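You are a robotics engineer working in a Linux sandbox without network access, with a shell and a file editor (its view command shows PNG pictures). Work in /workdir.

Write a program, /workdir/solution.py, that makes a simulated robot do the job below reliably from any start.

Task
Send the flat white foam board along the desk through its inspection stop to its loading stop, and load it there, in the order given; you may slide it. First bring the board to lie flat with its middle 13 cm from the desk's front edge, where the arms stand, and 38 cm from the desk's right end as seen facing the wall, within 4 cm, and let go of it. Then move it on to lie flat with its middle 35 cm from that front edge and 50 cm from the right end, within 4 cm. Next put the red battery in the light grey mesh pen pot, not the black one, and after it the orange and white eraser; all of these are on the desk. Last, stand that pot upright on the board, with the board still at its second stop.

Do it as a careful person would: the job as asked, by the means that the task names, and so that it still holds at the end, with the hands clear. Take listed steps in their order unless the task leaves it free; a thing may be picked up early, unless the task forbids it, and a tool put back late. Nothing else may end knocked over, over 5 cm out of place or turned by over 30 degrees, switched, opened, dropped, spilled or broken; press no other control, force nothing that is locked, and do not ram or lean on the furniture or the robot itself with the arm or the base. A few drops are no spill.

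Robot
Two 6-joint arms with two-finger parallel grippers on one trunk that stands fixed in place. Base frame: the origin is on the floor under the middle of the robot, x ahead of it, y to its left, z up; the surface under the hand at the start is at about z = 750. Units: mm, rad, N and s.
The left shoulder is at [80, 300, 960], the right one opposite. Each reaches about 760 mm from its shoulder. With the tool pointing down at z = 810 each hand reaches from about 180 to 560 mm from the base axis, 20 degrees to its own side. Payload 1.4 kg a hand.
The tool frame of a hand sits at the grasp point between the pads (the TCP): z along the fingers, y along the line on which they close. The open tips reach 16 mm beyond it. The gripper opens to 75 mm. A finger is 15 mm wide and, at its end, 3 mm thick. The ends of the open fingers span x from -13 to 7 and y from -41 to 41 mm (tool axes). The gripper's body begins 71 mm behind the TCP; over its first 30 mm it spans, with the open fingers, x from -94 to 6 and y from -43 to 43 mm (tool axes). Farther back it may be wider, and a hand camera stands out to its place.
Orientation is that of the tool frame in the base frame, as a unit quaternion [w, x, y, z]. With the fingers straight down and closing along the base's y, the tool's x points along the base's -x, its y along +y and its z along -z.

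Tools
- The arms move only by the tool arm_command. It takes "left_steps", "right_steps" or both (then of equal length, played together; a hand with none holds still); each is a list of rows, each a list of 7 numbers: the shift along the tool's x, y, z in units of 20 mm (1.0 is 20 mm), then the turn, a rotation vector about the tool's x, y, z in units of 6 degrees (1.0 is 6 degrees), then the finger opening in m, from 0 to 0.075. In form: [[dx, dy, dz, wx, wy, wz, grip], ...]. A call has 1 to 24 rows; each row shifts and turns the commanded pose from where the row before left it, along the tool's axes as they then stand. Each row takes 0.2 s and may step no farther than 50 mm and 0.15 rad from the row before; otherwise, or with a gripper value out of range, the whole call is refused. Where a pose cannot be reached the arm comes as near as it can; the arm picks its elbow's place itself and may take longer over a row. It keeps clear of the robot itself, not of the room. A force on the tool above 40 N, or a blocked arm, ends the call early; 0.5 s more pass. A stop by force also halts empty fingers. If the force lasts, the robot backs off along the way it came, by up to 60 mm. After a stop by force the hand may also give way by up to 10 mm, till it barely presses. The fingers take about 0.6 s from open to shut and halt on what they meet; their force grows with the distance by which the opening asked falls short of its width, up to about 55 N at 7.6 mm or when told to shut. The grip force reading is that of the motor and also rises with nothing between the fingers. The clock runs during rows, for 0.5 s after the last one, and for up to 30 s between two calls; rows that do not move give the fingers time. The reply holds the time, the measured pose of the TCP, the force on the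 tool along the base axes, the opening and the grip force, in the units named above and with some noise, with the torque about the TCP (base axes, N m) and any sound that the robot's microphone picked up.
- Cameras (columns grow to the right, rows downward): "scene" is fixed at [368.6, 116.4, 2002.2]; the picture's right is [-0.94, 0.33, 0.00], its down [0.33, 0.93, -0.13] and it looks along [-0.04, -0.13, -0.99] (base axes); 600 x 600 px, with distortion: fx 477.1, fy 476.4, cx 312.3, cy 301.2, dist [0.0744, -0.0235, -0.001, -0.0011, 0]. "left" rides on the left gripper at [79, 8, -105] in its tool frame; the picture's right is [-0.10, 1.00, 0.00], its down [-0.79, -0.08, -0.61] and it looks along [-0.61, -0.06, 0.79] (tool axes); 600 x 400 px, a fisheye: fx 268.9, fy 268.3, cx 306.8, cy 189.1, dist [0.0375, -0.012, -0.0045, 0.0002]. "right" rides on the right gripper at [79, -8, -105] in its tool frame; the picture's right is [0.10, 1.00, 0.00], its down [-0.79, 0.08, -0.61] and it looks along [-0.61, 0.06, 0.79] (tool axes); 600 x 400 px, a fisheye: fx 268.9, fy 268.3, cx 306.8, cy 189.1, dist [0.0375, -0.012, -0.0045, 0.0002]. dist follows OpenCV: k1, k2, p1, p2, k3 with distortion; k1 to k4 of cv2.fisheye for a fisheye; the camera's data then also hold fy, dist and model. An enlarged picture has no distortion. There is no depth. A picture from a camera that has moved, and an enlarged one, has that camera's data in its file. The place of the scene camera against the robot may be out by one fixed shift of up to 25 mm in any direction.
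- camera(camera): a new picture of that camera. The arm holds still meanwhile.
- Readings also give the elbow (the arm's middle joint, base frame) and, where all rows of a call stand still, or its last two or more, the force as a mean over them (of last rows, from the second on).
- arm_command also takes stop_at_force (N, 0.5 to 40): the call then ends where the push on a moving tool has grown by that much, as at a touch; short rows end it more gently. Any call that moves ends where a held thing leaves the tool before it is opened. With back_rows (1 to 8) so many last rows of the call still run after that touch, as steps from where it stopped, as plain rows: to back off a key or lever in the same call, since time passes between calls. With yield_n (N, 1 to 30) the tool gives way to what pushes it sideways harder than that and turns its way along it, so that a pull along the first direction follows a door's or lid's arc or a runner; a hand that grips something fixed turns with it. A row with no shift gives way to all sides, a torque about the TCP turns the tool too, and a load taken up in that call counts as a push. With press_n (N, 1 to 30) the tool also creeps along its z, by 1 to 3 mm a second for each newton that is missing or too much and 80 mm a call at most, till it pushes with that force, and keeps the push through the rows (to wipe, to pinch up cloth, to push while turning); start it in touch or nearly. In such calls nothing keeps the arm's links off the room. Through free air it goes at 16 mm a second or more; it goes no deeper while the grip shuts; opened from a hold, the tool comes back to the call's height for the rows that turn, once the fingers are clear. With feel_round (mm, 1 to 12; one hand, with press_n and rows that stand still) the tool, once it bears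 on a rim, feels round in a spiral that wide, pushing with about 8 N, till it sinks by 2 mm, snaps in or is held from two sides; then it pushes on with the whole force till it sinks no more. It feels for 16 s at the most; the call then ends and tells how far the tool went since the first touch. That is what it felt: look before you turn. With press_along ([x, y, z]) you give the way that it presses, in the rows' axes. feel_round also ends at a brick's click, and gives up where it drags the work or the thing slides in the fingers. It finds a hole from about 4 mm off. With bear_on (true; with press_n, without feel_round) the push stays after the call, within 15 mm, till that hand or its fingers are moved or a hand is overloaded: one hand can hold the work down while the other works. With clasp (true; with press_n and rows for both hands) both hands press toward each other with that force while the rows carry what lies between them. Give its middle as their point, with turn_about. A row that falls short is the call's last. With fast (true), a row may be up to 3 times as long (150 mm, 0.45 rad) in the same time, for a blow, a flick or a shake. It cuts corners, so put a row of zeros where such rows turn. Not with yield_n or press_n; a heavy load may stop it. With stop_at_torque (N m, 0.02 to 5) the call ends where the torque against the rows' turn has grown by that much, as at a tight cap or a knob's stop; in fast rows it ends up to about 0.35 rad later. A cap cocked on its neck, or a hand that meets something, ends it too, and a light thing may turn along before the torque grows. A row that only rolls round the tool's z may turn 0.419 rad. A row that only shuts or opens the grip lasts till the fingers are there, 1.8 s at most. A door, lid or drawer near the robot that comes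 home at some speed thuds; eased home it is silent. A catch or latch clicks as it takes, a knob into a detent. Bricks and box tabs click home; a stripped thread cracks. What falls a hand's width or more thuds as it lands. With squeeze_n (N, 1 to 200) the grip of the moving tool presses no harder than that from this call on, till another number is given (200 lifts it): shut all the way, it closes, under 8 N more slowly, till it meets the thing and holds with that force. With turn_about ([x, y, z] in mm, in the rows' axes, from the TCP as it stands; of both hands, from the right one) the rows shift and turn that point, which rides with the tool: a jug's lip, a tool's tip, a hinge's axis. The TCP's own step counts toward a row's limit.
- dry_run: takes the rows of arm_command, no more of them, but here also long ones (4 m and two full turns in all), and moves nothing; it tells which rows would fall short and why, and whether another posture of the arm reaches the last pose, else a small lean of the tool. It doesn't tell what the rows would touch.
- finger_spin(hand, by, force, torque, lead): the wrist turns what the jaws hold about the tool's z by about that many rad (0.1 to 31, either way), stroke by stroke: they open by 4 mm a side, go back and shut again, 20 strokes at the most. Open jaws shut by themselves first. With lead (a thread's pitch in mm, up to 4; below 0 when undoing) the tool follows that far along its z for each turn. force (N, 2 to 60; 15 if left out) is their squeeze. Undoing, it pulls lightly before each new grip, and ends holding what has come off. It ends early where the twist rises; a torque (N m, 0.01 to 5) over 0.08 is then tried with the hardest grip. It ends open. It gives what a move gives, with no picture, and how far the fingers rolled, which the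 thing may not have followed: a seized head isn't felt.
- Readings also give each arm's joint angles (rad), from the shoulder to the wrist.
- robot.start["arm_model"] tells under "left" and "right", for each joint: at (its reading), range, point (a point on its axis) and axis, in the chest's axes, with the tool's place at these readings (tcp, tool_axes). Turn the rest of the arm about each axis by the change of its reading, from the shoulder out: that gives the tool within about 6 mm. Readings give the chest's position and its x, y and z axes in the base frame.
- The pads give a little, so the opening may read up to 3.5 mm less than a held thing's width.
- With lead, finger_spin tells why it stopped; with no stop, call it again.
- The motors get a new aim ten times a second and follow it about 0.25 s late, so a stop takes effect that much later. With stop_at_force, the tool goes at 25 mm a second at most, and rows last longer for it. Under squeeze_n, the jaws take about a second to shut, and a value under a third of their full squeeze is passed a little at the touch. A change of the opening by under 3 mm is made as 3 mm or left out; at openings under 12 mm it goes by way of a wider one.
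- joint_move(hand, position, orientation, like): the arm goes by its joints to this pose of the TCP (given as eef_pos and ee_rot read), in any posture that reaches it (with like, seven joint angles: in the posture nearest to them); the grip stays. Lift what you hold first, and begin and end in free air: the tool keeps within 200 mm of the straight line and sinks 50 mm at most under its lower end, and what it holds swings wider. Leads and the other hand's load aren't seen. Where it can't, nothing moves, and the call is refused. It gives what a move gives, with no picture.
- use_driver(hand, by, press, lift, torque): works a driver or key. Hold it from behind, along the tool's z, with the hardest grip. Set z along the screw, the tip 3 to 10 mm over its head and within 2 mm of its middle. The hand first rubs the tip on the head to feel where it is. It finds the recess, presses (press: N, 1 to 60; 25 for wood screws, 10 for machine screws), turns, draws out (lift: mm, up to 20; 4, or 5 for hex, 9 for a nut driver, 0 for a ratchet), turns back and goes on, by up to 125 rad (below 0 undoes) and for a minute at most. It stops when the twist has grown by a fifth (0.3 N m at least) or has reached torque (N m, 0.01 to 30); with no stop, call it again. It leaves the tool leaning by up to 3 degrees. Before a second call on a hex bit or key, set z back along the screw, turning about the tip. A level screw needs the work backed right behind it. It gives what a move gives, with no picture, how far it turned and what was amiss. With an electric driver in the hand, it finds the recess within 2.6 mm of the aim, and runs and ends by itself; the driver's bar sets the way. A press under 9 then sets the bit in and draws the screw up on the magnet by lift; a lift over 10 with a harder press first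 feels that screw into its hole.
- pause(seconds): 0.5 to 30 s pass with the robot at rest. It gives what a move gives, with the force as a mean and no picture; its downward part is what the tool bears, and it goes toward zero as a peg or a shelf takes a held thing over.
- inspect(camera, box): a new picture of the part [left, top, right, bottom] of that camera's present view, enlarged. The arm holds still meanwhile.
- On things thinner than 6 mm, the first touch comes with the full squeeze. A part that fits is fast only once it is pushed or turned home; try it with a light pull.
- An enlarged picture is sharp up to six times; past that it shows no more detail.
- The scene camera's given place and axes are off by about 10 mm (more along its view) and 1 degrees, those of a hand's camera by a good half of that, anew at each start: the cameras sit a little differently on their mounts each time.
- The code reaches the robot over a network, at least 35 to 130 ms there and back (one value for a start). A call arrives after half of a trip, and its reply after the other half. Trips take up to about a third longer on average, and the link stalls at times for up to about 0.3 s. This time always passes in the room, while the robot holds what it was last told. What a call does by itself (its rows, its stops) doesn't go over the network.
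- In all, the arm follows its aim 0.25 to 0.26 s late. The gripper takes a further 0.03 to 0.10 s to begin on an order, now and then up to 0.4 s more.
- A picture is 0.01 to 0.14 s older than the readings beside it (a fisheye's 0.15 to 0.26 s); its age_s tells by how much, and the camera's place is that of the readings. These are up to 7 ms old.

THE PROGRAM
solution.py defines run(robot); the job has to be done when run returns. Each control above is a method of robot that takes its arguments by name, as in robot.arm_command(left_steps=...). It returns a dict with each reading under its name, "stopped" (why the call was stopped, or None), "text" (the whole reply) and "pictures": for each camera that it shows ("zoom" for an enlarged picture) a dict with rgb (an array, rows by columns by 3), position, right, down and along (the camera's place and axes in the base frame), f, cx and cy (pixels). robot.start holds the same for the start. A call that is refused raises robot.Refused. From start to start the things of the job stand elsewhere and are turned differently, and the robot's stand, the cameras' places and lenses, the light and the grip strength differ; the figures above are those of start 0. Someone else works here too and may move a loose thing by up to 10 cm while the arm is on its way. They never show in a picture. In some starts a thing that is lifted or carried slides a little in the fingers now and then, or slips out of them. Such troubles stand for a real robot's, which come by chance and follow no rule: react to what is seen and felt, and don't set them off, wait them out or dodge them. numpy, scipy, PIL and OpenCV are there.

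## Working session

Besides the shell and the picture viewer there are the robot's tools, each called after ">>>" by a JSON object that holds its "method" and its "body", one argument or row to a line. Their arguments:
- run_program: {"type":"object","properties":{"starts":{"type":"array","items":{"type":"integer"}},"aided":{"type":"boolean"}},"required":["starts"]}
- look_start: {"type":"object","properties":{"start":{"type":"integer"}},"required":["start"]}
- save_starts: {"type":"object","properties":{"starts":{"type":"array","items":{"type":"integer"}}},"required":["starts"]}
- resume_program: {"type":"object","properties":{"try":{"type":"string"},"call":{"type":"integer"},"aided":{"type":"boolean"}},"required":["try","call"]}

Start 0 reads:
t: 0.0
left_eef_pos: [398.4, 297.0, 885.2]
left_ee_rot: [0.004, 0.006, 1.0, -0.003]
left_wrist_force: [-0.4, 0.8, 0.1]
left_torque: [0.03, 0.02, 0.0]
left_opening: 74.9
left_finger_force: 0.0
left_joint angles: [0.007, 0.464, 0.0, 1.628, 1.04, 1.566, -0.003]
left_elbow: [198.1, 299.0, 1196.0]
right_eef_pos: [397.5, -300.8, 884.4]
right_ee_rot: [0.001, -0.002, 1.0, -0.002]
right_wrist_force: [0.6, -0.3, -0.1]
right_torque: [-0.04, -0.04, 0.0]
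right_opening: 74.9
right_finger_force: 0.1
right_joint angles: [0.0, 0.468, 0.0, 1.628, 1.044, 1.574, -0.003]
right_elbow: [199.0, -299.9, 1196.0]
chest position: [0.0, -0.2, 960.2]
chest axes: [[1.0, 0.0, 0.0], [0.0, 1.0, 0.0], [0.0, 0.0, 1.0]]
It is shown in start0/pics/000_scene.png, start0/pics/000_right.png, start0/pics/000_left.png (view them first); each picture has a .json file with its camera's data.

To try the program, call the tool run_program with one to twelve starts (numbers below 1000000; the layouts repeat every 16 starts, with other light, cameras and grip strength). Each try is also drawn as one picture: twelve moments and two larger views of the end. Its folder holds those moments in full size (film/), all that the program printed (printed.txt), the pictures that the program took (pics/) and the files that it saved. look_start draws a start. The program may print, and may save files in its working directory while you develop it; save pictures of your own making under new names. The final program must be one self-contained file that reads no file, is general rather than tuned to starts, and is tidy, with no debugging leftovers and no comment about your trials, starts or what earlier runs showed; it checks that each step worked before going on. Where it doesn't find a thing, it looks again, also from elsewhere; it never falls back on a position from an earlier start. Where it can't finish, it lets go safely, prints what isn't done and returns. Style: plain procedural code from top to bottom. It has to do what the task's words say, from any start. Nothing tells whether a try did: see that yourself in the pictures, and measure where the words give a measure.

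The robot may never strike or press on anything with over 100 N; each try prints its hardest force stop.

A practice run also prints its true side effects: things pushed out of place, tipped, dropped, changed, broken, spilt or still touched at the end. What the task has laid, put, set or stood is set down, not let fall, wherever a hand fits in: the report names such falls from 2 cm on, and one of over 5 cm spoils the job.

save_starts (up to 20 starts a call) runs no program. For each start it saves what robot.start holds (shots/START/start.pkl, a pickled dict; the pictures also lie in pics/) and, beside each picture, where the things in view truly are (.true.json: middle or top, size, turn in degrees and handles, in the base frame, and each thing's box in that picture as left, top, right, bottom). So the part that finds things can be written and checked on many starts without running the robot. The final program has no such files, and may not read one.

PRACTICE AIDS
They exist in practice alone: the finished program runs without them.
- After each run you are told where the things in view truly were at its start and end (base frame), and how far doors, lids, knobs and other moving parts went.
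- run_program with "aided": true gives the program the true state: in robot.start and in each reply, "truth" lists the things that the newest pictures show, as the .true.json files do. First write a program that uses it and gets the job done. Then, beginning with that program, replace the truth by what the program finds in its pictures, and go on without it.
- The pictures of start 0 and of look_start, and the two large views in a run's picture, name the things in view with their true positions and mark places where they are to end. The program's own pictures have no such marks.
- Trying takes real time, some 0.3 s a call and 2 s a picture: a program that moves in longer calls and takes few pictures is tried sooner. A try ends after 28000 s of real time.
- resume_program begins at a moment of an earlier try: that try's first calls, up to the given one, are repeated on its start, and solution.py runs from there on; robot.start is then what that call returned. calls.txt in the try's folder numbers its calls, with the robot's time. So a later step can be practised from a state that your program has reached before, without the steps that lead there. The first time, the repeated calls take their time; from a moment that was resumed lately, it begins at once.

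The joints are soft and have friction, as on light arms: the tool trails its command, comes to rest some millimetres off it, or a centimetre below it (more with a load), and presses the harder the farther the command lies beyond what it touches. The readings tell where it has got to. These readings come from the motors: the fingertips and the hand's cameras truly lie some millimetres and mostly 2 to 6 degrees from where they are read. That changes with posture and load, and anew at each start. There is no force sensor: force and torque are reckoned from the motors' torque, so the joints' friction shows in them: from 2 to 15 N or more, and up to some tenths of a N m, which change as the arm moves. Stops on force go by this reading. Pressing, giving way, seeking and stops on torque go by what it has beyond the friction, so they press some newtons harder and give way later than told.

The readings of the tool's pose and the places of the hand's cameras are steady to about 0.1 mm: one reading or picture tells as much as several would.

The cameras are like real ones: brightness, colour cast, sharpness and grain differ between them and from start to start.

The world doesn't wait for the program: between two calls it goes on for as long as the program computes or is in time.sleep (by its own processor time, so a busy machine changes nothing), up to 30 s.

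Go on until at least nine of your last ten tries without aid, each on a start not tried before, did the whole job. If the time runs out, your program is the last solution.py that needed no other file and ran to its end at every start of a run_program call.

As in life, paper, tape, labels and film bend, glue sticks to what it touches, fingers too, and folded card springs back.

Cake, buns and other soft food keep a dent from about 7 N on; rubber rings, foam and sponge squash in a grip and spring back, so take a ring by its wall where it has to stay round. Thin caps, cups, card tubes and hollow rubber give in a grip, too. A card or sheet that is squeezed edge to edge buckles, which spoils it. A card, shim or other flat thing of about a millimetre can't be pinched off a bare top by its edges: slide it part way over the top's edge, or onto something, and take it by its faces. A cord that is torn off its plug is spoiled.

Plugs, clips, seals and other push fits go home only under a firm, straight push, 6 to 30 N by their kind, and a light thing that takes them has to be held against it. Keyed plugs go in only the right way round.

```bash
cd /workdir; ls -laR . | head -50; cat start0/pics/*.json; nproc; free -g; python3 -c "import sys,cv2,numpy,scipy;print(sys.version,cv2.__version__,numpy.__version__,scipy.__version__)"; pip list 2>/dev/null
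```

```text
.:
total 16
drwxr-xr-x  4 agent agent 4096 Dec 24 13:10 .
drwxr-xr-x 22 root  root  4096 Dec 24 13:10 ..
drwxr-xr-x  2 agent agent 4096 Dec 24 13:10 pics
drwxr-xr-x  3 agent agent 4096 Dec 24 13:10 start0

./pics:
total 8
drwxr-xr-x 2 agent agent 4096 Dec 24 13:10 .
drwxr-xr-x 4 agent agent 4096 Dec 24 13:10 ..

./start0:
total 12
drwxr-xr-x 3 agent agent 4096 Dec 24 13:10 .
drwxr-xr-x 4 agent agent 4096 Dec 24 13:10 ..
drwxr-xr-x 2 agent agent 4096 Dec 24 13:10 pics

./start0/pics:
total 1152
drwxr-xr-x 2 agent agent   4096 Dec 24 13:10 .
drwxr-xr-x 3 agent agent   4096 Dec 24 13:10 ..
-rw-r--r-- 1 agent agent    272 Jan  1  1970 000_left.json
-rw-r--r-- 1 agent agent 336674 Jan  1  1970 000_left.png
-rw-r--r-- 1 agent agent    271 Jan  1  1970 000_right.json
-rw-r--r-- 1 agent agent 274518 Jan  1  1970 000_right.png
-rw-r--r-- 1 agent agent    274 Jan  1  1970 000_scene.json
-rw-r--r-- 1 agent agent 537611 Jan  1  1970 000_scene.png
{"position": [317.2, 305.5, 989.8], "right": [0.1078, 0.9942, -0.0025], "down": [0.7812, -0.0832, 0.6187], "along": [0.6149, -0.0687, -0.7856], "f": 268.9, "cx": 306.8, "cy": 189.1, "fy": 268.3, "dist": [0.0375, -0.012, -0.0045, 0.0002], "model": "fisheye", "age_s": 0.19}{"position": [317.9, -308.1, 989.8], "right": [-0.1023, 0.9947, -0.0021], "down": [0.7855, 0.082, 0.6133], "along": [0.6103, 0.0612, -0.7899], "f": 268.9, "cx": 306.8, "cy": 189.1, "fy": 268.3, "dist": [0.0375, -0.012, -0.0045, 0.0002], "model": "fisheye", "age_s": 0.19}{"position": [368.6, 116.4, 2002.2], "right": [-0.9422, 0.3349, 0.0], "down": [0.3319, 0.9337, -0.1345], "along": [-0.045, -0.1267, -0.9909], "f": 477.1, "cx": 312.3, "cy": 301.2, "fy": 476.4, "dist": [0.0744, -0.0235, -0.001, -0.0011, 0], "model": "radial", "age_s": 0.049}2
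               total        used        free      shared  buff/cache   available
Mem:               3           0           3           0           0           3
Swap:              0           0           0
3.13.15 (main, Aug  5 2026, 12:25:43) [GCC 15.3.0] 4.12.0 2.3.5 1.16.1
```

View /workdir/start0/pics/000_scene.png

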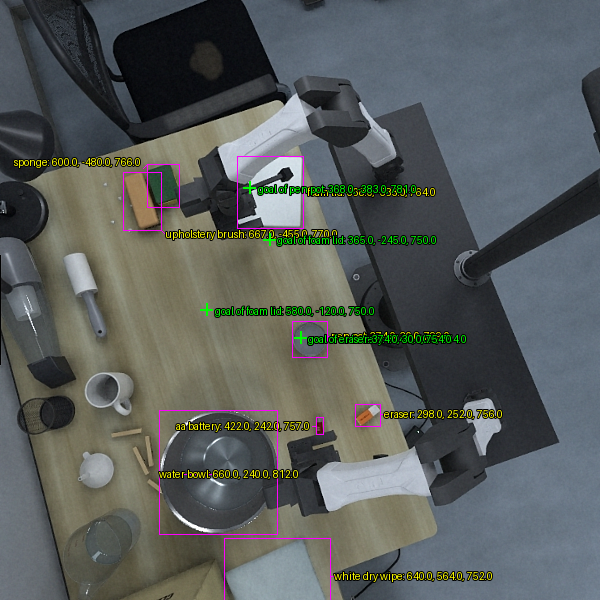

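View /workdir/start0/pics/000_right.png

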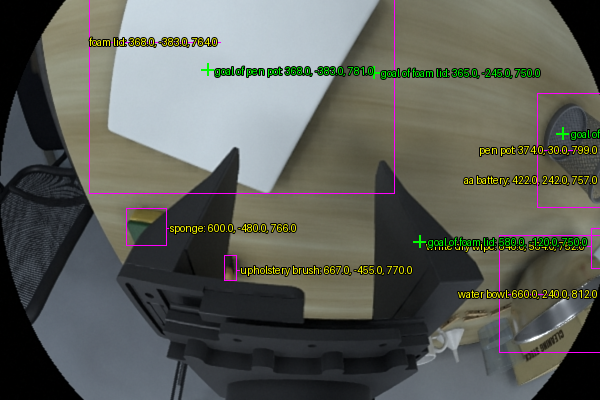

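View /workdir/start0/pics/000_left.png

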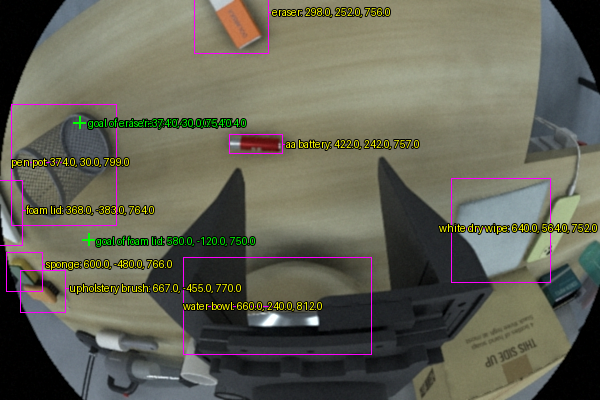

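>>> {"method": "save_starts", "body": {
  "starts": [0,1,2,3,4,5,6,7,8,9,10,11,12,13,14,15,16,17,18,19]
}}

```text
shots/0: start.pkl, pics/000_scene.true.json, pics/000_right.true.json, pics/000_left.true.json
shots/1: start.pkl, pics/000_scene.true.json, pics/000_right.true.json, pics/000_left.true.json
shots/2: start.pkl, pics/000_scene.true.json, pics/000_right.true.json, pics/000_left.true.json
shots/3: start.pkl, pics/000_scene.true.json, pics/000_right.true.json, pics/000_left.true.json
shots/4: start.pkl, pics/000_scene.true.json, pics/000_right.true.json, pics/000_left.true.json
shots/5: start.pkl, pics/000_scene.true.json, pics/000_right.true.json, pics/000_left.true.json
shots/6: start.pkl, pics/000_scene.true.json, pics/000_right.true.json, pics/000_left.true.json
shots/7: start.pkl, pics/000_scene.true.json, pics/000_right.true.json, pics/000_left.true.json
shots/8: start.pkl, pics/000_scene.true.json, pics/000_right.true.json, pics/000_left.true.json
shots/9: start.pkl, pics/000_scene.true.json, pics/000_right.true.json, pics/000_left.true.json
shots/10: start.pkl, pics/000_scene.true.json, pics/000_right.true.json, pics/000_left.true.json
shots/11: start.pkl, pics/000_scene.true.json, pics/000_right.true.json, pics/000_left.true.json
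shots/12: start.pkl, pics/000_scene.true.json, pics/000_right.true.json, pics/000_left.true.json
shots/13: start.pkl, pics/000_scene.true.json, pics/000_right.true.json, pics/000_left.true.json
shots/14: start.pkl, pics/000_scene.true.json, pics/000_right.true.json, pics/000_left.true.json
shots/15: start.pkl, pics/000_scene.true.json, pics/000_right.true.json, pics/000_left.true.json
shots/16: start.pkl, pics/000_scene.true.json, pics/000_right.true.json, pics/000_left.true.json
shots/17: start.pkl, pics/000_scene.true.json, pics/000_right.true.json, pics/000_left.true.json
shots/18: start.pkl, pics/000_scene.true.json, pics/000_right.true.json, pics/000_left.true.json
shots/19: start.pkl, pics/000_scene.true.json, pics/000_right.true.json, pics/000_left.true.json
```

```bash
cd /workdir; ls -R shots/0; cat shots/0/pics/000_scene.true.json; echo; python3 -c "
import pickle,pprint,numpy as np
d=pickle.load(open('shots/0/start.pkl','rb'))
def sh(o):
    if isinstance(o,np.ndarray): return ('arr',o.shape,o.dtype)
    if isinstance(o,dict): return {k:sh(v) for k,v in o.items()}
    return o
pprint.pprint(sh(d),width=200)
"
```

```text
shots/0:
pics
start.pkl

shots/0/pics:
000_left.json
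000_left.png
000_left.true.json
000_right.json
000_right.png
000_right.true.json
000_scene.json
000_scene.png
000_scene.true.json
{"time_s": 0.0, "things": [{"name": "foam lid", "centre": [368.0, -383.0, 764.0], "size": [215.0, 190.0, 28.0], "yaw": -20.0, "tilt": 0, "foot_top_z": [750.0, 778.0], "box": [237, 156, 303, 228]}, {"name": "desk front strip", "top": [365.0, -25.0, 750.0], "size": [1160.0, 250.0], "yaw": -90.0}, {"name": "wide desk top", "top": [670.0, -70.0, 750.0], "size": [960.0, 320.0], "yaw": -90.0}, {"name": "aa battery", "centre": [422.0, 242.0, 757.0], "size": [50.0, 14.0, 15.0], "yaw": 75.0, "tilt": 0, "foot_top_z": [750.0, 764.0], "box": [316, 417, 323, 434]}, {"name": "pen pot", "top": [374.0, 30.0, 754.0], "size": [55.0, 55.0], "yaw": -116.0}, {"name": "eraser", "centre": [298.0, 252.0, 756.0], "size": [62.0, 22.0, 12.0], "yaw": -163.0, "tilt": 0, "foot_top_z": [750.0, 762.0], "box": [355, 404, 380, 426]}, {"name": "pen pot", "centre": [374.0, 30.0, 799.0], "size": [80.0, 80.0, 98.0], "yaw": -116.0, "tilt": 0, "foot_top_z": [750.0, 848.0], "box": [292, 321, 327, 357]}, {"name": "water bowl", "centre": [660.0, 240.0, 812.0], "size": [260.0, 256.0, 125.0], "yaw": -90.0, "tilt": 0, "foot_top_z": [750.0, 875.0], "box": [159, 410, 277, 534]}, {"name": "sponge", "centre": [600.0, -480.0, 766.0], "corners": [[630.0, -525.0, 753.0], [630.0, -435.0, 753.0], [570.0, -435.0, 753.0], [570.0, -525.0, 779.0]], "top_z": 782.0, "box": [147, 164, 179, 207]}, {"name": "upholstery brush", "centre": [667.0, -455.0, 770.0], "size": [145.0, 52.0, 41.0], "yaw": -90.0, "tilt": 0, "foot_top_z": [750.0, 791.0], "box": [123, 172, 161, 230]}, {"name": "white dry wipe", "centre": [640.0, 564.0, 752.0], "corners": [[745.0, 482.0, 751.0], [736.0, 649.0, 751.0], [535.0, 639.0, 751.0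], [546.0, 471.0, 753.0]], "top_z": 757.0, "own_corners": [[535.0, 639.0, 751.0], [537.0, 639.0, 752.0], [736.0, 649.0, 751.0], [732.0, 650.0, 751.0]], "lies_open": 0.52, "box": [224, 538, 330, 612]}]}
{'arm_model': {'left': {'at': [0.0075, 0.46513, 0.0, 1.62822, 1.04109, 1.56626, -0.00384],
                        'axis': [[0.0, 0.0, -1.0], [0.0076, 1.0, 0.0], [0.0, 0.0, 0.0], [0.0076, 1.0, 0.0], [0.0076, 1.0, 0.0], [0.9999, -0.0076, 0.0073], [-0.0073, 0.0045, 1.0]],
                        'point': [[60.0, 300.0, -40.9], [80.0, 299.8, 0.0], [80.0, 299.8, 0.0], [198.4, 298.9, 236.0], [440.6, 297.1, 165.7], [480.7, 296.8, 92.0], [441.4, 297.0, 56.4]],
                        'range': [[-2.58309, 3.01942], [-1.53589, 2.05949], [0.0, 0.0], [0.03491, 3.05433], [-1.53589, 1.53589], [0.03491, 3.10669], [-2.05949, 2.05949]],
                        'slides': [False, False, False, False, False, False, False],
                        'tcp': [398.4, 296.9, -74.9],
                        'tool_axes': [[-0.9999, 0.0114, -0.0073], [0.0114, 0.9999, -0.0044], [0.0073, -0.0045, -1.0]]},
               'right': {'at': [0.0, 0.46757, 0.0, 1.62822, 1.04441, 1.57341, -0.00401],
                         'axis': [[0.0, 0.0, 1.0], [0.0, 1.0, 0.0], [0.0, 0.0, 0.0], [0.0, 1.0, 0.0], [0.0, 1.0, 0.0], [-1.0, 0.0, -0.0013], [0.0013, -0.0027, -1.0]],
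                         'point': [[60.0, -300.0, -40.9], [80.0, -300.0, 0.0], [80.0, -300.0, 0.0], [199.0, -300.0, 235.7], [441.1, -300.0, 164.8], [480.7, -300.0, 90.8], [441.2, -300.1, 55.5]],
                         'range': [[-2.58309, 3.01942], [-1.53589, 2.05949], [0.0, 0.0], [0.03491, 3.05433], [-1.53589, 1.53589], [0.03491, 3.10669], [-2.05949, 2.05949]],
                         'slides': [False, False, False, False, False, False, False],
                         'tcp': [397.4, -300.6, -75.6],
                         'tool_axes': [[-1.0, -0.004, -0.0013], [-0.004, 1.0, -0.0027], [0.0013, -0.0027, -1.0]]}},
 'chest axes': [[1.0, 0.0, 0.0], [0.0, 1.0, 0.0], [0.0, 0.0, 1.0]],
 'chest position': [0.0, -0.2, 960.2],
 'left_ee_rot': [0.004, 0.006, 1.0, -0.003],
 'left_eef_pos': [398.4, 297.0, 885.2],
 'left_elbow': [198.1, 299.0, 1196.0],
 'left_finger_force': 0.0,
 'left_joint angles': [0.007, 0.464, 0.0, 1.628, 1.04, 1.566, -0.003],
 'left_opening': 74.9,
 'left_torque': [0.03, 0.02, 0.0],
 'left_wrist_force': [-0.4, 0.8, 0.1],
 'pictures': {'left': {'age_s': 0.19,
                       'along': ('arr', (3,), dtype('float64')),
                       'cx': 306.8,
                       'cy': 189.1,
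                       'dist': ('arr', (4,), dtype('float64')),
                       'down': ('arr', (3,), dtype('float64')),
                       'f': 268.9,
                       'fy': 268.3,
                       'model': 'fisheye',
                       'position': ('arr', (3,), dtype('float64')),
                       'rgb': ('arr', (400, 600, 3), dtype('uint8')),
                       'right': ('arr', (3,), dtype('float64'))},
              'right': {'age_s': 0.19,
                        'along': ('arr', (3,), dtype('float64')),
                        'cx': 306.8,
                        'cy': 189.1,
                        'dist': ('arr', (4,), dtype('float64')),
                        'down': ('arr', (3,), dtype('float64')),
                        'f': 268.9,
                        'fy': 268.3,
                        'model': 'fisheye',
                        'position': ('arr', (3,), dtype('float64')),
                        'rgb': ('arr', (400, 600, 3), dtype('uint8')),
                        'right': ('arr', (3,), dtype('float64'))},
              'scene': {'age_s': 0.049,
                        'along': ('arr', (3,), dtype('float64')),
                        'cx': 312.3,
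                        'cy': 301.2,
                        'dist': ('arr', (5,), dtype('float64')),
                        'down': ('arr', (3,), dtype('float64')),
                        'f': 477.1,
                        'fy': 476.4,
                        'model': 'radial',
                        'position': ('arr', (3,), dtype('float64')),
                        'rgb': ('arr', (600, 600, 3), dtype('uint8')),
                        'right': ('arr', (3,), dtype('float64'))}},
 'right_ee_rot': [0.001, -0.002, 1.0, -0.002],
 'right_eef_pos': [397.5, -300.8, 884.4],
 'right_elbow': [199.0, -299.9, 1196.0],
 'right_finger_force': 0.1,
 'right_joint angles': [0.0, 0.468, 0.0, 1.628, 1.044, 1.574, -0.003],
 'right_opening': 74.9,
 'right_torque': [-0.04, -0.04, 0.0],
 'right_wrist_force': [0.6, -0.3, -0.1],
 'stopped': None,
 't': 0.0,
 'text': 't: 0.0\n'
         'left_eef_pos: [398.4, 297.0, 885.2]\n'
         'left_ee_rot: [0.004, 0.006, 1.0, -0.003]\n'
         'left_wrist_force: [-0.4, 0.8, 0.1]\n'
         'left_torque: [0.03, 0.02, 0.0]\n'
         'left_opening: 74.9\n'
         'left_finger_force: 0.0\n'
         'left_joint angles: [0.007, 0.464, 0.0, 1.628, 1.04, 1.566, -0.003]\n'
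         'left_elbow: [198.1, 299.0, 1196.0]\n'
         'right_eef_pos: [397.5, -300.8, 884.4]\n'
         'right_ee_rot: [0.001, -0.002, 1.0, -0.002]\n'
         'right_wrist_force: [0.6, -0.3, -0.1]\n'
         'right_torque: [-0.04, -0.04, 0.0]\n'
         'right_opening: 74.9\n'
         'right_finger_force: 0.1\n'
         'right_joint angles: [0.0, 0.468, 0.0, 1.628, 1.044, 1.574, -0.003]\n'
         'right_elbow: [199.0, -299.9, 1196.0]\n'
         'chest position: [0.0, -0.2, 960.2]\n'
         'chest axes: [[1.0, 0.0, 0.0], [0.0, 1.0, 0.0], [0.0, 0.0, 1.0]]'}
```

```bash
cd /workdir; python3 -c "
import json,pickle,numpy as np
for s in range(20):
    print('==',s)
    d=pickle.load(open(f'shots/{s}/start.pkl','rb'))
    p=d['pictures']['scene']; print('  cam',p['position'],p['right'],p['along'],p['f'],p['rgb'].shape,d['left_eef_pos'],d['right_eef_pos'],d['chest position'])
    seen=set()
    for c in ['scene','left','right']:
        for t in json.load(open(f'shots/{s}/pics/000_{c}.true.json'))['things']:
            k=(t['name'],'top' in t)
            if k in seen or (t['name']=='pen pot' and 'top' in t): continue
            seen.add(k)
            print('  ',c[0],t['name'],t.get('centre',t.get('top')),t.get('size'),t.get('yaw'))
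"
python3 -c "
import cv2,numpy as np
for k in range(4):
    ims=[cv2.imread(f'/workdir/shots/{s}/pics/000_scene.png') for s in range(4*k,4*k+4)]
    cv2.imwrite(f'/tmp/m{k}.png',np.vstack([np.hstack(ims[:2]),np.hstack(ims[2:])]))
"
```

```text
== 0
  cam [ 368.6  116.4 2002.2] [-0.9422  0.3349  0.    ] [-0.045  -0.1267 -0.9909] 477.1 (600, 600, 3) [398.4, 297.0, 885.2] [397.5, -300.8, 884.4] [0.0, -0.2, 960.2]
   s foam lid [368.0, -383.0, 764.0] [215.0, 190.0, 28.0] -20.0
   s desk front strip [365.0, -25.0, 750.0] [1160.0, 250.0] -90.0
   s wide desk top [670.0, -70.0, 750.0] [960.0, 320.0] -90.0
   s aa battery [422.0, 242.0, 757.0] [50.0, 14.0, 15.0] 75.0
   s eraser [298.0, 252.0, 756.0] [62.0, 22.0, 12.0] -163.0
   s pen pot [374.0, 30.0, 799.0] [80.0, 80.0, 98.0] -116.0
   s water bowl [660.0, 240.0, 812.0] [260.0, 256.0, 125.0] -90.0
   s sponge [600.0, -480.0, 766.0] None None
   s upholstery brush [667.0, -455.0, 770.0] [145.0, 52.0, 41.0] -90.0
   s white dry wipe [640.0, 564.0, 752.0] None None
== 1
  cam [ 807.2  258.7 2301.2] [-0.7075  0.7067  0.    ] [-0.2432 -0.2434 -0.9389] 634.1 (600, 600, 3) [396.9, 300.0, 885.8] [259.3, -593.7, 885.9] [-0.0, -0.1, 960.0]
   s foam lid [391.0, -486.0, 764.0] [215.0, 190.0, 28.0] -112.0
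   s desk front strip [415.0, -25.0, 750.0] [1160.0, 250.0] -90.0
   s wide desk top [720.0, -70.0, 750.0] [960.0, 320.0] -90.0
   s aa battery [391.0, 154.0, 757.0] [50.0, 14.0, 15.0] 6.0
   s eraser [292.0, 175.0, 756.0] [62.0, 22.0, 12.0] 80.0
   s pen pot [370.0, 55.0, 799.0] [80.0, 80.0, 98.0] 47.0
   s water bowl [710.0, 240.0, 812.0] [260.0, 256.0, 125.0] -90.0
   s white dry wipe [690.0, 564.0, 752.0] None None
   s sponge [650.0, -480.0, 766.0] None None
== 2
  cam [ 760.   539.6 2246.9] [-0.8819  0.4714  0.    ] [-0.168  -0.3144 -0.9343] 719.7 (600, 600, 3) [398.0, 299.1, 885.7] [398.8, -301.2, 884.8] [-0.0, 0.1, 960.0]
   s foam lid [513.0, -171.0, 764.0] [215.0, 190.0, 28.0] 98.0
   s desk front strip [415.0, 75.0, 750.0] [1160.0, 250.0] -90.0
   s wide desk top [720.0, 30.0, 750.0] [960.0, 320.0] -90.0
   s aa battery [494.0, 345.0, 757.0] [50.0, 14.0, 15.0] -142.0
   s eraser [403.0, 419.0, 756.0] [62.0, 22.0, 12.0] -33.0
   s pen pot [406.0, 160.0, 799.0] [80.0, 80.0, 98.0] 6.0
   s sponge [650.0, -380.0, 766.0] None None
   s water bowl [710.0, 340.0, 812.0] [260.0, 256.0, 125.0] -90.0
   s upholstery brush [717.0, -355.0, 770.0] [145.0, 52.0, 41.0] -90.0
== 3
  cam [ 397.5  -47.3 2012.3] [ 0.5998 -0.8001  0.    ] [ 0.046   0.0345 -0.9983] 466.3 (600, 600, 3) [396.4, 299.6, 884.7] [394.0, -302.9, 884.5] [-0.1, -0.1, 960.0]
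   s foam lid [505.0, -252.0, 764.0] [215.0, 190.0, 28.0] -167.0
   s desk front strip [415.0, 25.0, 750.0] [1160.0, 250.0] -90.0
   s wide desk top [720.0, -20.0, 750.0] [960.0, 320.0] -90.0
   s aa battery [331.0, 401.0, 757.0] [50.0, 14.0, 15.0] 30.0
   s eraser [340.0, 250.0, 756.0] [62.0, 22.0, 12.0] -168.0
   s pen pot [417.0, 151.0, 799.0] [80.0, 80.0, 98.0] 51.0
   s sponge [650.0, -430.0, 766.0] None None
   s water bowl [710.0, 290.0, 812.0] [260.0, 256.0, 125.0] -90.0
   s upholstery brush [717.0, -405.0, 770.0] [145.0, 52.0, 41.0] -90.0
   s white dry wipe [690.0, 614.0, 752.0] None None
== 4
  cam [ 250.1 -352.1 2302.2] [ 0.8004 -0.5994  0.    ] [ 0.1304  0.1742 -0.976 ] 646.5 (600, 600, 3) [397.7, 299.2, 885.8] [397.5, -302.1, 884.9] [-0.1, 0.0, 960.0]
   s foam lid [434.0, -406.0, 764.0] [215.0, 190.0, 28.0] 6.0
   s desk front strip [415.0, 25.0, 750.0] [1160.0, 250.0] -90.0
   s wide desk top [720.0, -20.0, 750.0] [960.0, 320.0] -90.0
   s aa battery [324.0, 275.0, 757.0] [50.0, 14.0, 15.0] 76.0
   s eraser [550.0, 292.0, 756.0] [62.0, 22.0, 12.0] 75.0
   s pen pot [487.0, 164.0, 799.0] [80.0, 80.0, 98.0] -125.0
   s sponge [650.0, -430.0, 766.0] None None
   s water bowl [710.0, 290.0, 812.0] [260.0, 256.0, 125.0] -90.0
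   s upholstery brush [717.0, -405.0, 770.0] [145.0, 52.0, 41.0] -90.0
   s white dry wipe [690.0, 614.0, 752.0] None None
== 5
  cam [ 359.3 -105.2 1993.3] [ 0.2263 -0.9741  0.    ] [ 0.1318  0.0306 -0.9908] 423.9 (600, 600, 3) [396.7, 299.9, 884.6] [396.7, -302.9, 884.2] [-0.1, 0.0, 960.1]
   s foam lid [361.0, -302.0, 764.0] [215.0, 190.0, 28.0] -177.0
   s desk front strip [415.0, 25.0, 750.0] [1160.0, 250.0] -90.0
   s wide desk top [720.0, -20.0, 750.0] [960.0, 320.0] -90.0
   s aa battery [388.0, 353.0, 757.0] [50.0, 14.0, 15.0] 60.0
   s eraser [368.0, 152.0, 756.0] [62.0, 22.0, 12.0] 178.0
   s pen pot [491.0, 188.0, 799.0] [80.0, 80.0, 98.0] -33.0
   s sponge [650.0, -430.0, 766.0] None None
   s water bowl [710.0, 290.0, 812.0] [260.0, 256.0, 125.0] -90.0
   s upholstery brush [717.0, -405.0, 770.0] [145.0, 52.0, 41.0] -90.0
   s white dry wipe [690.0, 614.0, 752.0] None None
== 6
  cam [ 702.4  -86.  1979.2] [0.2245 0.9745 0.    ] [-0.3338  0.0769 -0.9395] 501.9 (600, 600, 3) [396.8, 302.9, 885.5] [397.6, -299.9, 884.6] [0.1, 0.1, 960.0]
   s foam lid [324.0, -433.0, 764.0] [215.0, 190.0, 28.0] 104.0
   s desk front strip [365.0, 25.0, 750.0] [1160.0, 250.0] -90.0
   s wide desk top [670.0, -20.0, 750.0] [960.0, 320.0] -90.0
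   s aa battery [466.0, 462.0, 757.0] [50.0, 14.0, 15.0] 40.0
   s eraser [266.0, 268.0, 756.0] [62.0, 22.0, 12.0] -30.0
   s pen pot [331.0, 135.0, 799.0] [80.0, 80.0, 98.0] -56.0
   s sponge [600.0, -430.0, 766.0] None None
   s water bowl [660.0, 290.0, 812.0] [260.0, 256.0, 125.0] -90.0
   s upholstery brush [667.0, -405.0, 770.0] [145.0, 52.0, 41.0] -90.0
   s white dry wipe [640.0, 614.0, 752.0] None None
== 7
  cam [ 854.6  -14.9 1944.3] [0.0887 0.9961 0.    ] [-0.307   0.0273 -0.9513] 522.5 (600, 600, 3) [394.0, 300.2, 890.3] [337.8, -524.8, 886.8] [0.0, -0.1, 960.1]
   s foam lid [444.0, -371.0, 764.0] [215.0, 190.0, 28.0] -97.0
   s desk front strip [415.0, 75.0, 750.0] [1160.0, 250.0] -90.0
   s wide desk top [720.0, 30.0, 750.0] [960.0, 320.0] -90.0
   s aa battery [486.0, 456.0, 757.0] [50.0, 14.0, 15.0] 137.0
   s eraser [324.0, 262.0, 756.0] [62.0, 22.0, 12.0] -173.0
   s pen pot [509.0, 161.0, 799.0] [80.0, 80.0, 98.0] 7.0
   s water bowl [710.0, 340.0, 812.0] [260.0, 256.0, 125.0] -90.0
   s sponge [650.0, -380.0, 766.0] None None
   s upholstery brush [717.0, -355.0, 770.0] [145.0, 52.0, 41.0] -90.0
== 8
  cam [ 564.1  167.8 1989.5] [-0.9277  0.3733  0.    ] [-0.047  -0.1168 -0.992 ] 579.5 (600, 600, 3) [397.4, 303.7, 884.9] [397.3, -302.6, 883.5] [-0.1, -0.0, 959.9]
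   s foam lid [417.0, -363.0, 764.0] [215.0, 190.0, 28.0] -164.0
   s desk front strip [415.0, 25.0, 750.0] [1160.0, 250.0] -90.0
   s wide desk top [720.0, -20.0, 750.0] [960.0, 320.0] -90.0
   s aa battery [523.0, 445.0, 757.0] [50.0, 14.0, 15.0] -78.0
   s eraser [395.0, 231.0, 756.0] [62.0, 22.0, 12.0] 169.0
   s pen pot [517.0, 148.0, 799.0] [80.0, 80.0, 98.0] -167.0
   s sponge [650.0, -430.0, 766.0] None None
   s water bowl [710.0, 290.0, 812.0] [260.0, 256.0, 125.0] -90.0
   s upholstery brush [717.0, -405.0, 770.0] [145.0, 52.0, 41.0] -90.0
   s white dry wipe [690.0, 614.0, 752.0] None None
== 9
  cam [ 537.  -188.5 1995.2] [0.3089 0.9511 0.    ] [-0.2186  0.071  -0.9732] 708.0 (600, 600, 3) [398.4, 299.9, 885.4] [397.5, -303.0, 884.7] [0.1, -0.1, 960.2]
   s foam lid [413.0, -430.0, 764.0] [215.0, 190.0, 28.0] -110.0
   s desk front strip [365.0, -25.0, 750.0] [1160.0, 250.0] -90.0
   s wide desk top [670.0, -70.0, 750.0] [960.0, 320.0] -90.0
   s aa battery [307.0, 333.0, 757.0] [50.0, 14.0, 15.0] -79.0
   s eraser [309.0, 202.0, 756.0] [62.0, 22.0, 12.0] -70.0
   s pen pot [411.0, 162.0, 799.0] [80.0, 80.0, 98.0] -80.0
   s water bowl [660.0, 240.0, 812.0] [260.0, 256.0, 125.0] -90.0
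   s sponge [600.0, -480.0, 766.0] None None
   s upholstery brush [667.0, -455.0, 770.0] [145.0, 52.0, 41.0] -90.0
   s white dry wipe [640.0, 564.0, 752.0] None None
== 10
  cam [ 356.9  173.9 1991.9] [-0.876  -0.4823  0.    ] [ 0.0501 -0.0911 -0.9946] 448.7 (600, 600, 3) [398.6, 301.1, 885.3] [398.0, -300.6, 884.3] [0.1, -0.1, 959.9]
   s foam lid [465.0, -318.0, 764.0] [215.0, 190.0, 28.0] 179.0
   s desk front strip [415.0, 25.0, 750.0] [1160.0, 250.0] -90.0
   s wide desk top [720.0, -20.0, 750.0] [960.0, 320.0] -90.0
   s aa battery [358.0, 255.0, 757.0] [50.0, 14.0, 15.0] 24.0
   s eraser [394.0, 112.0, 756.0] [62.0, 22.0, 12.0] -98.0
   s pen pot [509.0, 170.0, 799.0] [80.0, 80.0, 98.0] 66.0
   s sponge [650.0, -430.0, 766.0] None None
   s water bowl [710.0, 290.0, 812.0] [260.0, 256.0, 125.0] -90.0
   s upholstery brush [717.0, -405.0, 770.0] [145.0, 52.0, 41.0] -90.0
   s white dry wipe [690.0, 614.0, 752.0] None None
== 11
  cam [ 555.7  217.8 1993.8] [-0.8872  0.4614  0.    ] [-0.1014 -0.195  -0.9755] 555.3 (600, 600, 3) [397.4, 297.4, 885.1] [396.9, -302.2, 884.3] [0.0, -0.2, 960.0]
   s foam lid [312.0, -250.0, 764.0] [215.0, 190.0, 28.0] -84.0
   s desk front strip [365.0, 75.0, 750.0] [1160.0, 250.0] -90.0
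   s wide desk top [670.0, 30.0, 750.0] [960.0, 320.0] -90.0
   s aa battery [449.0, 384.0, 757.0] [50.0, 14.0, 15.0] -165.0
   s eraser [498.0, 285.0, 756.0] [62.0, 22.0, 12.0] 84.0
   s pen pot [316.0, 142.0, 799.0] [80.0, 80.0, 98.0] -118.0
   s sponge [600.0, -380.0, 766.0] None None
   s water bowl [660.0, 340.0, 812.0] [260.0, 256.0, 125.0] -90.0
   s upholstery brush [667.0, -355.0, 770.0] [145.0, 52.0, 41.0] -90.0
== 12
  cam [ 407.3   -5.6 2018.7] [-0.1622  0.9868  0.    ] [-0.1149 -0.0189 -0.9932] 449.3 (600, 600, 3) [397.0, 300.2, 884.9] [397.0, -300.1, 884.5] [0.1, -0.1, 960.0]
   s foam lid [345.0, -359.0, 764.0] [215.0, 190.0, 28.0] -17.0
   s desk front strip [365.0, 75.0, 750.0] [1160.0, 250.0] -90.0
   s wide desk top [670.0, 30.0, 750.0] [960.0, 320.0] -90.0
   s aa battery [270.0, 341.0, 757.0] [50.0, 14.0, 15.0] 162.0
   s eraser [355.0, 296.0, 756.0] [62.0, 22.0, 12.0] -46.0
   s pen pot [455.0, 176.0, 799.0] [80.0, 80.0, 98.0] -67.0
   s sponge [600.0, -380.0, 766.0] None None
   s water bowl [660.0, 340.0, 812.0] [260.0, 256.0, 125.0] -90.0
   s upholstery brush [667.0, -355.0, 770.0] [145.0, 52.0, 41.0] -90.0
== 13
  cam [ 414.8 -330.4 1934.6] [ 0.9727 -0.2322  0.    ] [ 0.0621  0.26   -0.9636] 577.6 (600, 600, 3) [397.8, 302.9, 885.9] [398.9, -300.3, 884.9] [-0.2, 0.1, 960.1]
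   s foam lid [448.0, -321.0, 764.0] [215.0, 190.0, 28.0] -82.0
   s desk front strip [415.0, 75.0, 750.0] [1160.0, 250.0] -90.0
   s wide desk top [720.0, 30.0, 750.0] [960.0, 320.0] -90.0
   s aa battery [525.0, 344.0, 757.0] [50.0, 14.0, 15.0] 94.0
   s eraser [340.0, 187.0, 756.0] [62.0, 22.0, 12.0] 168.0
   s pen pot [447.0, 278.0, 799.0] [80.0, 80.0, 98.0] 89.0
   s sponge [650.0, -380.0, 766.0] None None
   s water bowl [710.0, 340.0, 812.0] [260.0, 256.0, 125.0] -90.0
   s upholstery brush [717.0, -355.0, 770.0] [145.0, 52.0, 41.0] -90.0
   s paper scrap [775.0, -300.0, 753.0] [12.0, 10.0, 7.0] -90.0
== 14
  cam [ 321.8 -128.6 1986.8] [-0.2179 -0.976   0.    ] [ 0.1326 -0.0296 -0.9907] 606.0 (600, 600, 3) [397.7, 303.0, 885.9] [397.9, -303.4, 884.7] [0.0, -0.1, 959.8]
   s foam lid [371.0, -469.0, 764.0] [215.0, 190.0, 28.0] -68.0
   s desk front strip [415.0, -25.0, 750.0] [1160.0, 250.0] -90.0
   s wide desk top [720.0, -70.0, 750.0] [960.0, 320.0] -90.0
   s aa battery [498.0, 192.0, 757.0] [50.0, 14.0, 15.0] -20.0
   s eraser [387.0, 69.0, 756.0] [62.0, 22.0, 12.0] -42.0
   s pen pot [514.0, 103.0, 799.0] [80.0, 80.0, 98.0] -35.0
   s water bowl [710.0, 240.0, 812.0] [260.0, 256.0, 125.0] -90.0
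   s sponge [650.0, -480.0, 766.0] None None
   s upholstery brush [717.0, -455.0, 770.0] [145.0, 52.0, 41.0] -90.0
   s white dry wipe [690.0, 564.0, 752.0] None None
== 15
  cam [ 197.8 -201.3 1985.1] [ 0.5857 -0.8106  0.    ] [ 0.1473  0.1064 -0.9834] 468.4 (600, 600, 3) [396.7, 299.3, 885.0] [397.3, -299.8, 884.3] [0.1, 0.1, 959.9]
   s foam lid [445.0, -416.0, 764.0] [215.0, 190.0, 28.0] -93.0
   s desk front strip [365.0, -25.0, 750.0] [1160.0, 250.0] -90.0
   s wide desk top [670.0, -70.0, 750.0] [960.0, 320.0] -90.0
   s aa battery [465.0, 175.0, 757.0] [50.0, 14.0, 15.0] 113.0
   s eraser [265.0, 273.0, 756.0] [62.0, 22.0, 12.0] -176.0
   s pen pot [396.0, 32.0, 799.0] [80.0, 80.0, 98.0] -26.0
   s water bowl [660.0, 240.0, 812.0] [260.0, 256.0, 125.0] -90.0
   s sponge [600.0, -480.0, 766.0] None None
   s upholstery brush [667.0, -455.0, 770.0] [145.0, 52.0, 41.0] -90.0
   s white dry wipe [640.0, 564.0, 752.0] None None
== 16
  cam [ 191.6   96.4 1978.4] [-0.8655 -0.5009  0.    ] [ 0.0896 -0.1547 -0.9839] 470.6 (600, 600, 3) [398.3, 300.8, 885.6] [397.5, -300.6, 884.5] [-0.1, 0.0, 960.1]
   s foam lid [368.0, -383.0, 764.0] [215.0, 190.0, 28.0] -20.0
   s desk front strip [365.0, -25.0, 750.0] [1160.0, 250.0] -90.0
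   s wide desk top [670.0, -70.0, 750.0] [960.0, 320.0] -90.0
   s aa battery [422.0, 242.0, 757.0] [50.0, 14.0, 15.0] 75.0
   s eraser [298.0, 252.0, 756.0] [62.0, 22.0, 12.0] -163.0
   s pen pot [374.0, 30.0, 799.0] [80.0, 80.0, 98.0] -116.0
   s water bowl [660.0, 240.0, 812.0] [260.0, 256.0, 125.0] -90.0
   s sponge [600.0, -480.0, 766.0] None None
   s upholstery brush [667.0, -455.0, 770.0] [145.0, 52.0, 41.0] -90.0
   s white dry wipe [640.0, 564.0, 752.0] None None
== 17
  cam [ 319.   118.7 2003.3] [-0.9381 -0.3464  0.    ] [ 0.0504 -0.1366 -0.9893] 476.4 (600, 600, 3) [396.5, 297.6, 885.0] [261.4, -592.7, 885.0] [-0.1, -0.0, 960.1]
   s foam lid [391.0, -486.0, 764.0] [215.0, 190.0, 28.0] -112.0
   s desk front strip [415.0, -25.0, 750.0] [1160.0, 250.0] -90.0
   s wide desk top [720.0, -70.0, 750.0] [960.0, 320.0] -90.0
   s aa battery [391.0, 154.0, 757.0] [50.0, 14.0, 15.0] 6.0
   s eraser [292.0, 175.0, 756.0] [62.0, 22.0, 12.0] 80.0
   s pen pot [370.0, 55.0, 799.0] [80.0, 80.0, 98.0] 47.0
   s water bowl [710.0, 240.0, 812.0] [260.0, 256.0, 125.0] -90.0
   s white dry wipe [690.0, 564.0, 752.0] None None
   s sponge [650.0, -480.0, 766.0] None None
== 18
  cam [ 551.8  273.9 1977.5] [-0.9894  0.1451  0.    ] [-0.0311 -0.212  -0.9768] 458.2 (600, 600, 3) [398.3, 298.7, 885.8] [398.7, -300.8, 884.5] [0.0, 0.0, 959.9]
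   s foam lid [513.0, -171.0, 764.0] [215.0, 190.0, 28.0] 98.0
   s desk front strip [415.0, 75.0, 750.0] [1160.0, 250.0] -90.0
   s wide desk top [720.0, 30.0, 750.0] [960.0, 320.0] -90.0
   s aa battery [494.0, 345.0, 757.0] [50.0, 14.0, 15.0] -142.0
   s eraser [403.0, 419.0, 756.0] [62.0, 22.0, 12.0] -33.0
   s pen pot [406.0, 160.0, 799.0] [80.0, 80.0, 98.0] 6.0
   s sponge [650.0, -380.0, 766.0] None None
   s water bowl [710.0, 340.0, 812.0] [260.0, 256.0, 125.0] -90.0
   s upholstery brush [717.0, -355.0, 770.0] [145.0, 52.0, 41.0] -90.0
== 19
  cam [ 253.   -38.2 1992. ] [ 0.1686 -0.9857  0.    ] [ 0.1434  0.0245 -0.9894] 547.6 (600, 600, 3) [396.5, 298.9, 885.0] [394.3, -300.9, 884.4] [-0.1, -0.1, 960.0]
   s foam lid [505.0, -252.0, 764.0] [215.0, 190.0, 28.0] -167.0
   s desk front strip [415.0, 25.0, 750.0] [1160.0, 250.0] -90.0
   s wide desk top [720.0, -20.0, 750.0] [960.0, 320.0] -90.0
   s aa battery [331.0, 401.0, 757.0] [50.0, 14.0, 15.0] 30.0
   s eraser [340.0, 250.0, 756.0] [62.0, 22.0, 12.0] -168.0
   s pen pot [417.0, 151.0, 799.0] [80.0, 80.0, 98.0] 51.0
   s sponge [650.0, -430.0, 766.0] None None
   s water bowl [710.0, 290.0, 812.0] [260.0, 256.0, 125.0] -90.0
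   s upholstery brush [717.0, -405.0, 770.0] [145.0, 52.0, 41.0] -90.0
   s white dry wipe [690.0, 614.0, 752.0] None None
```

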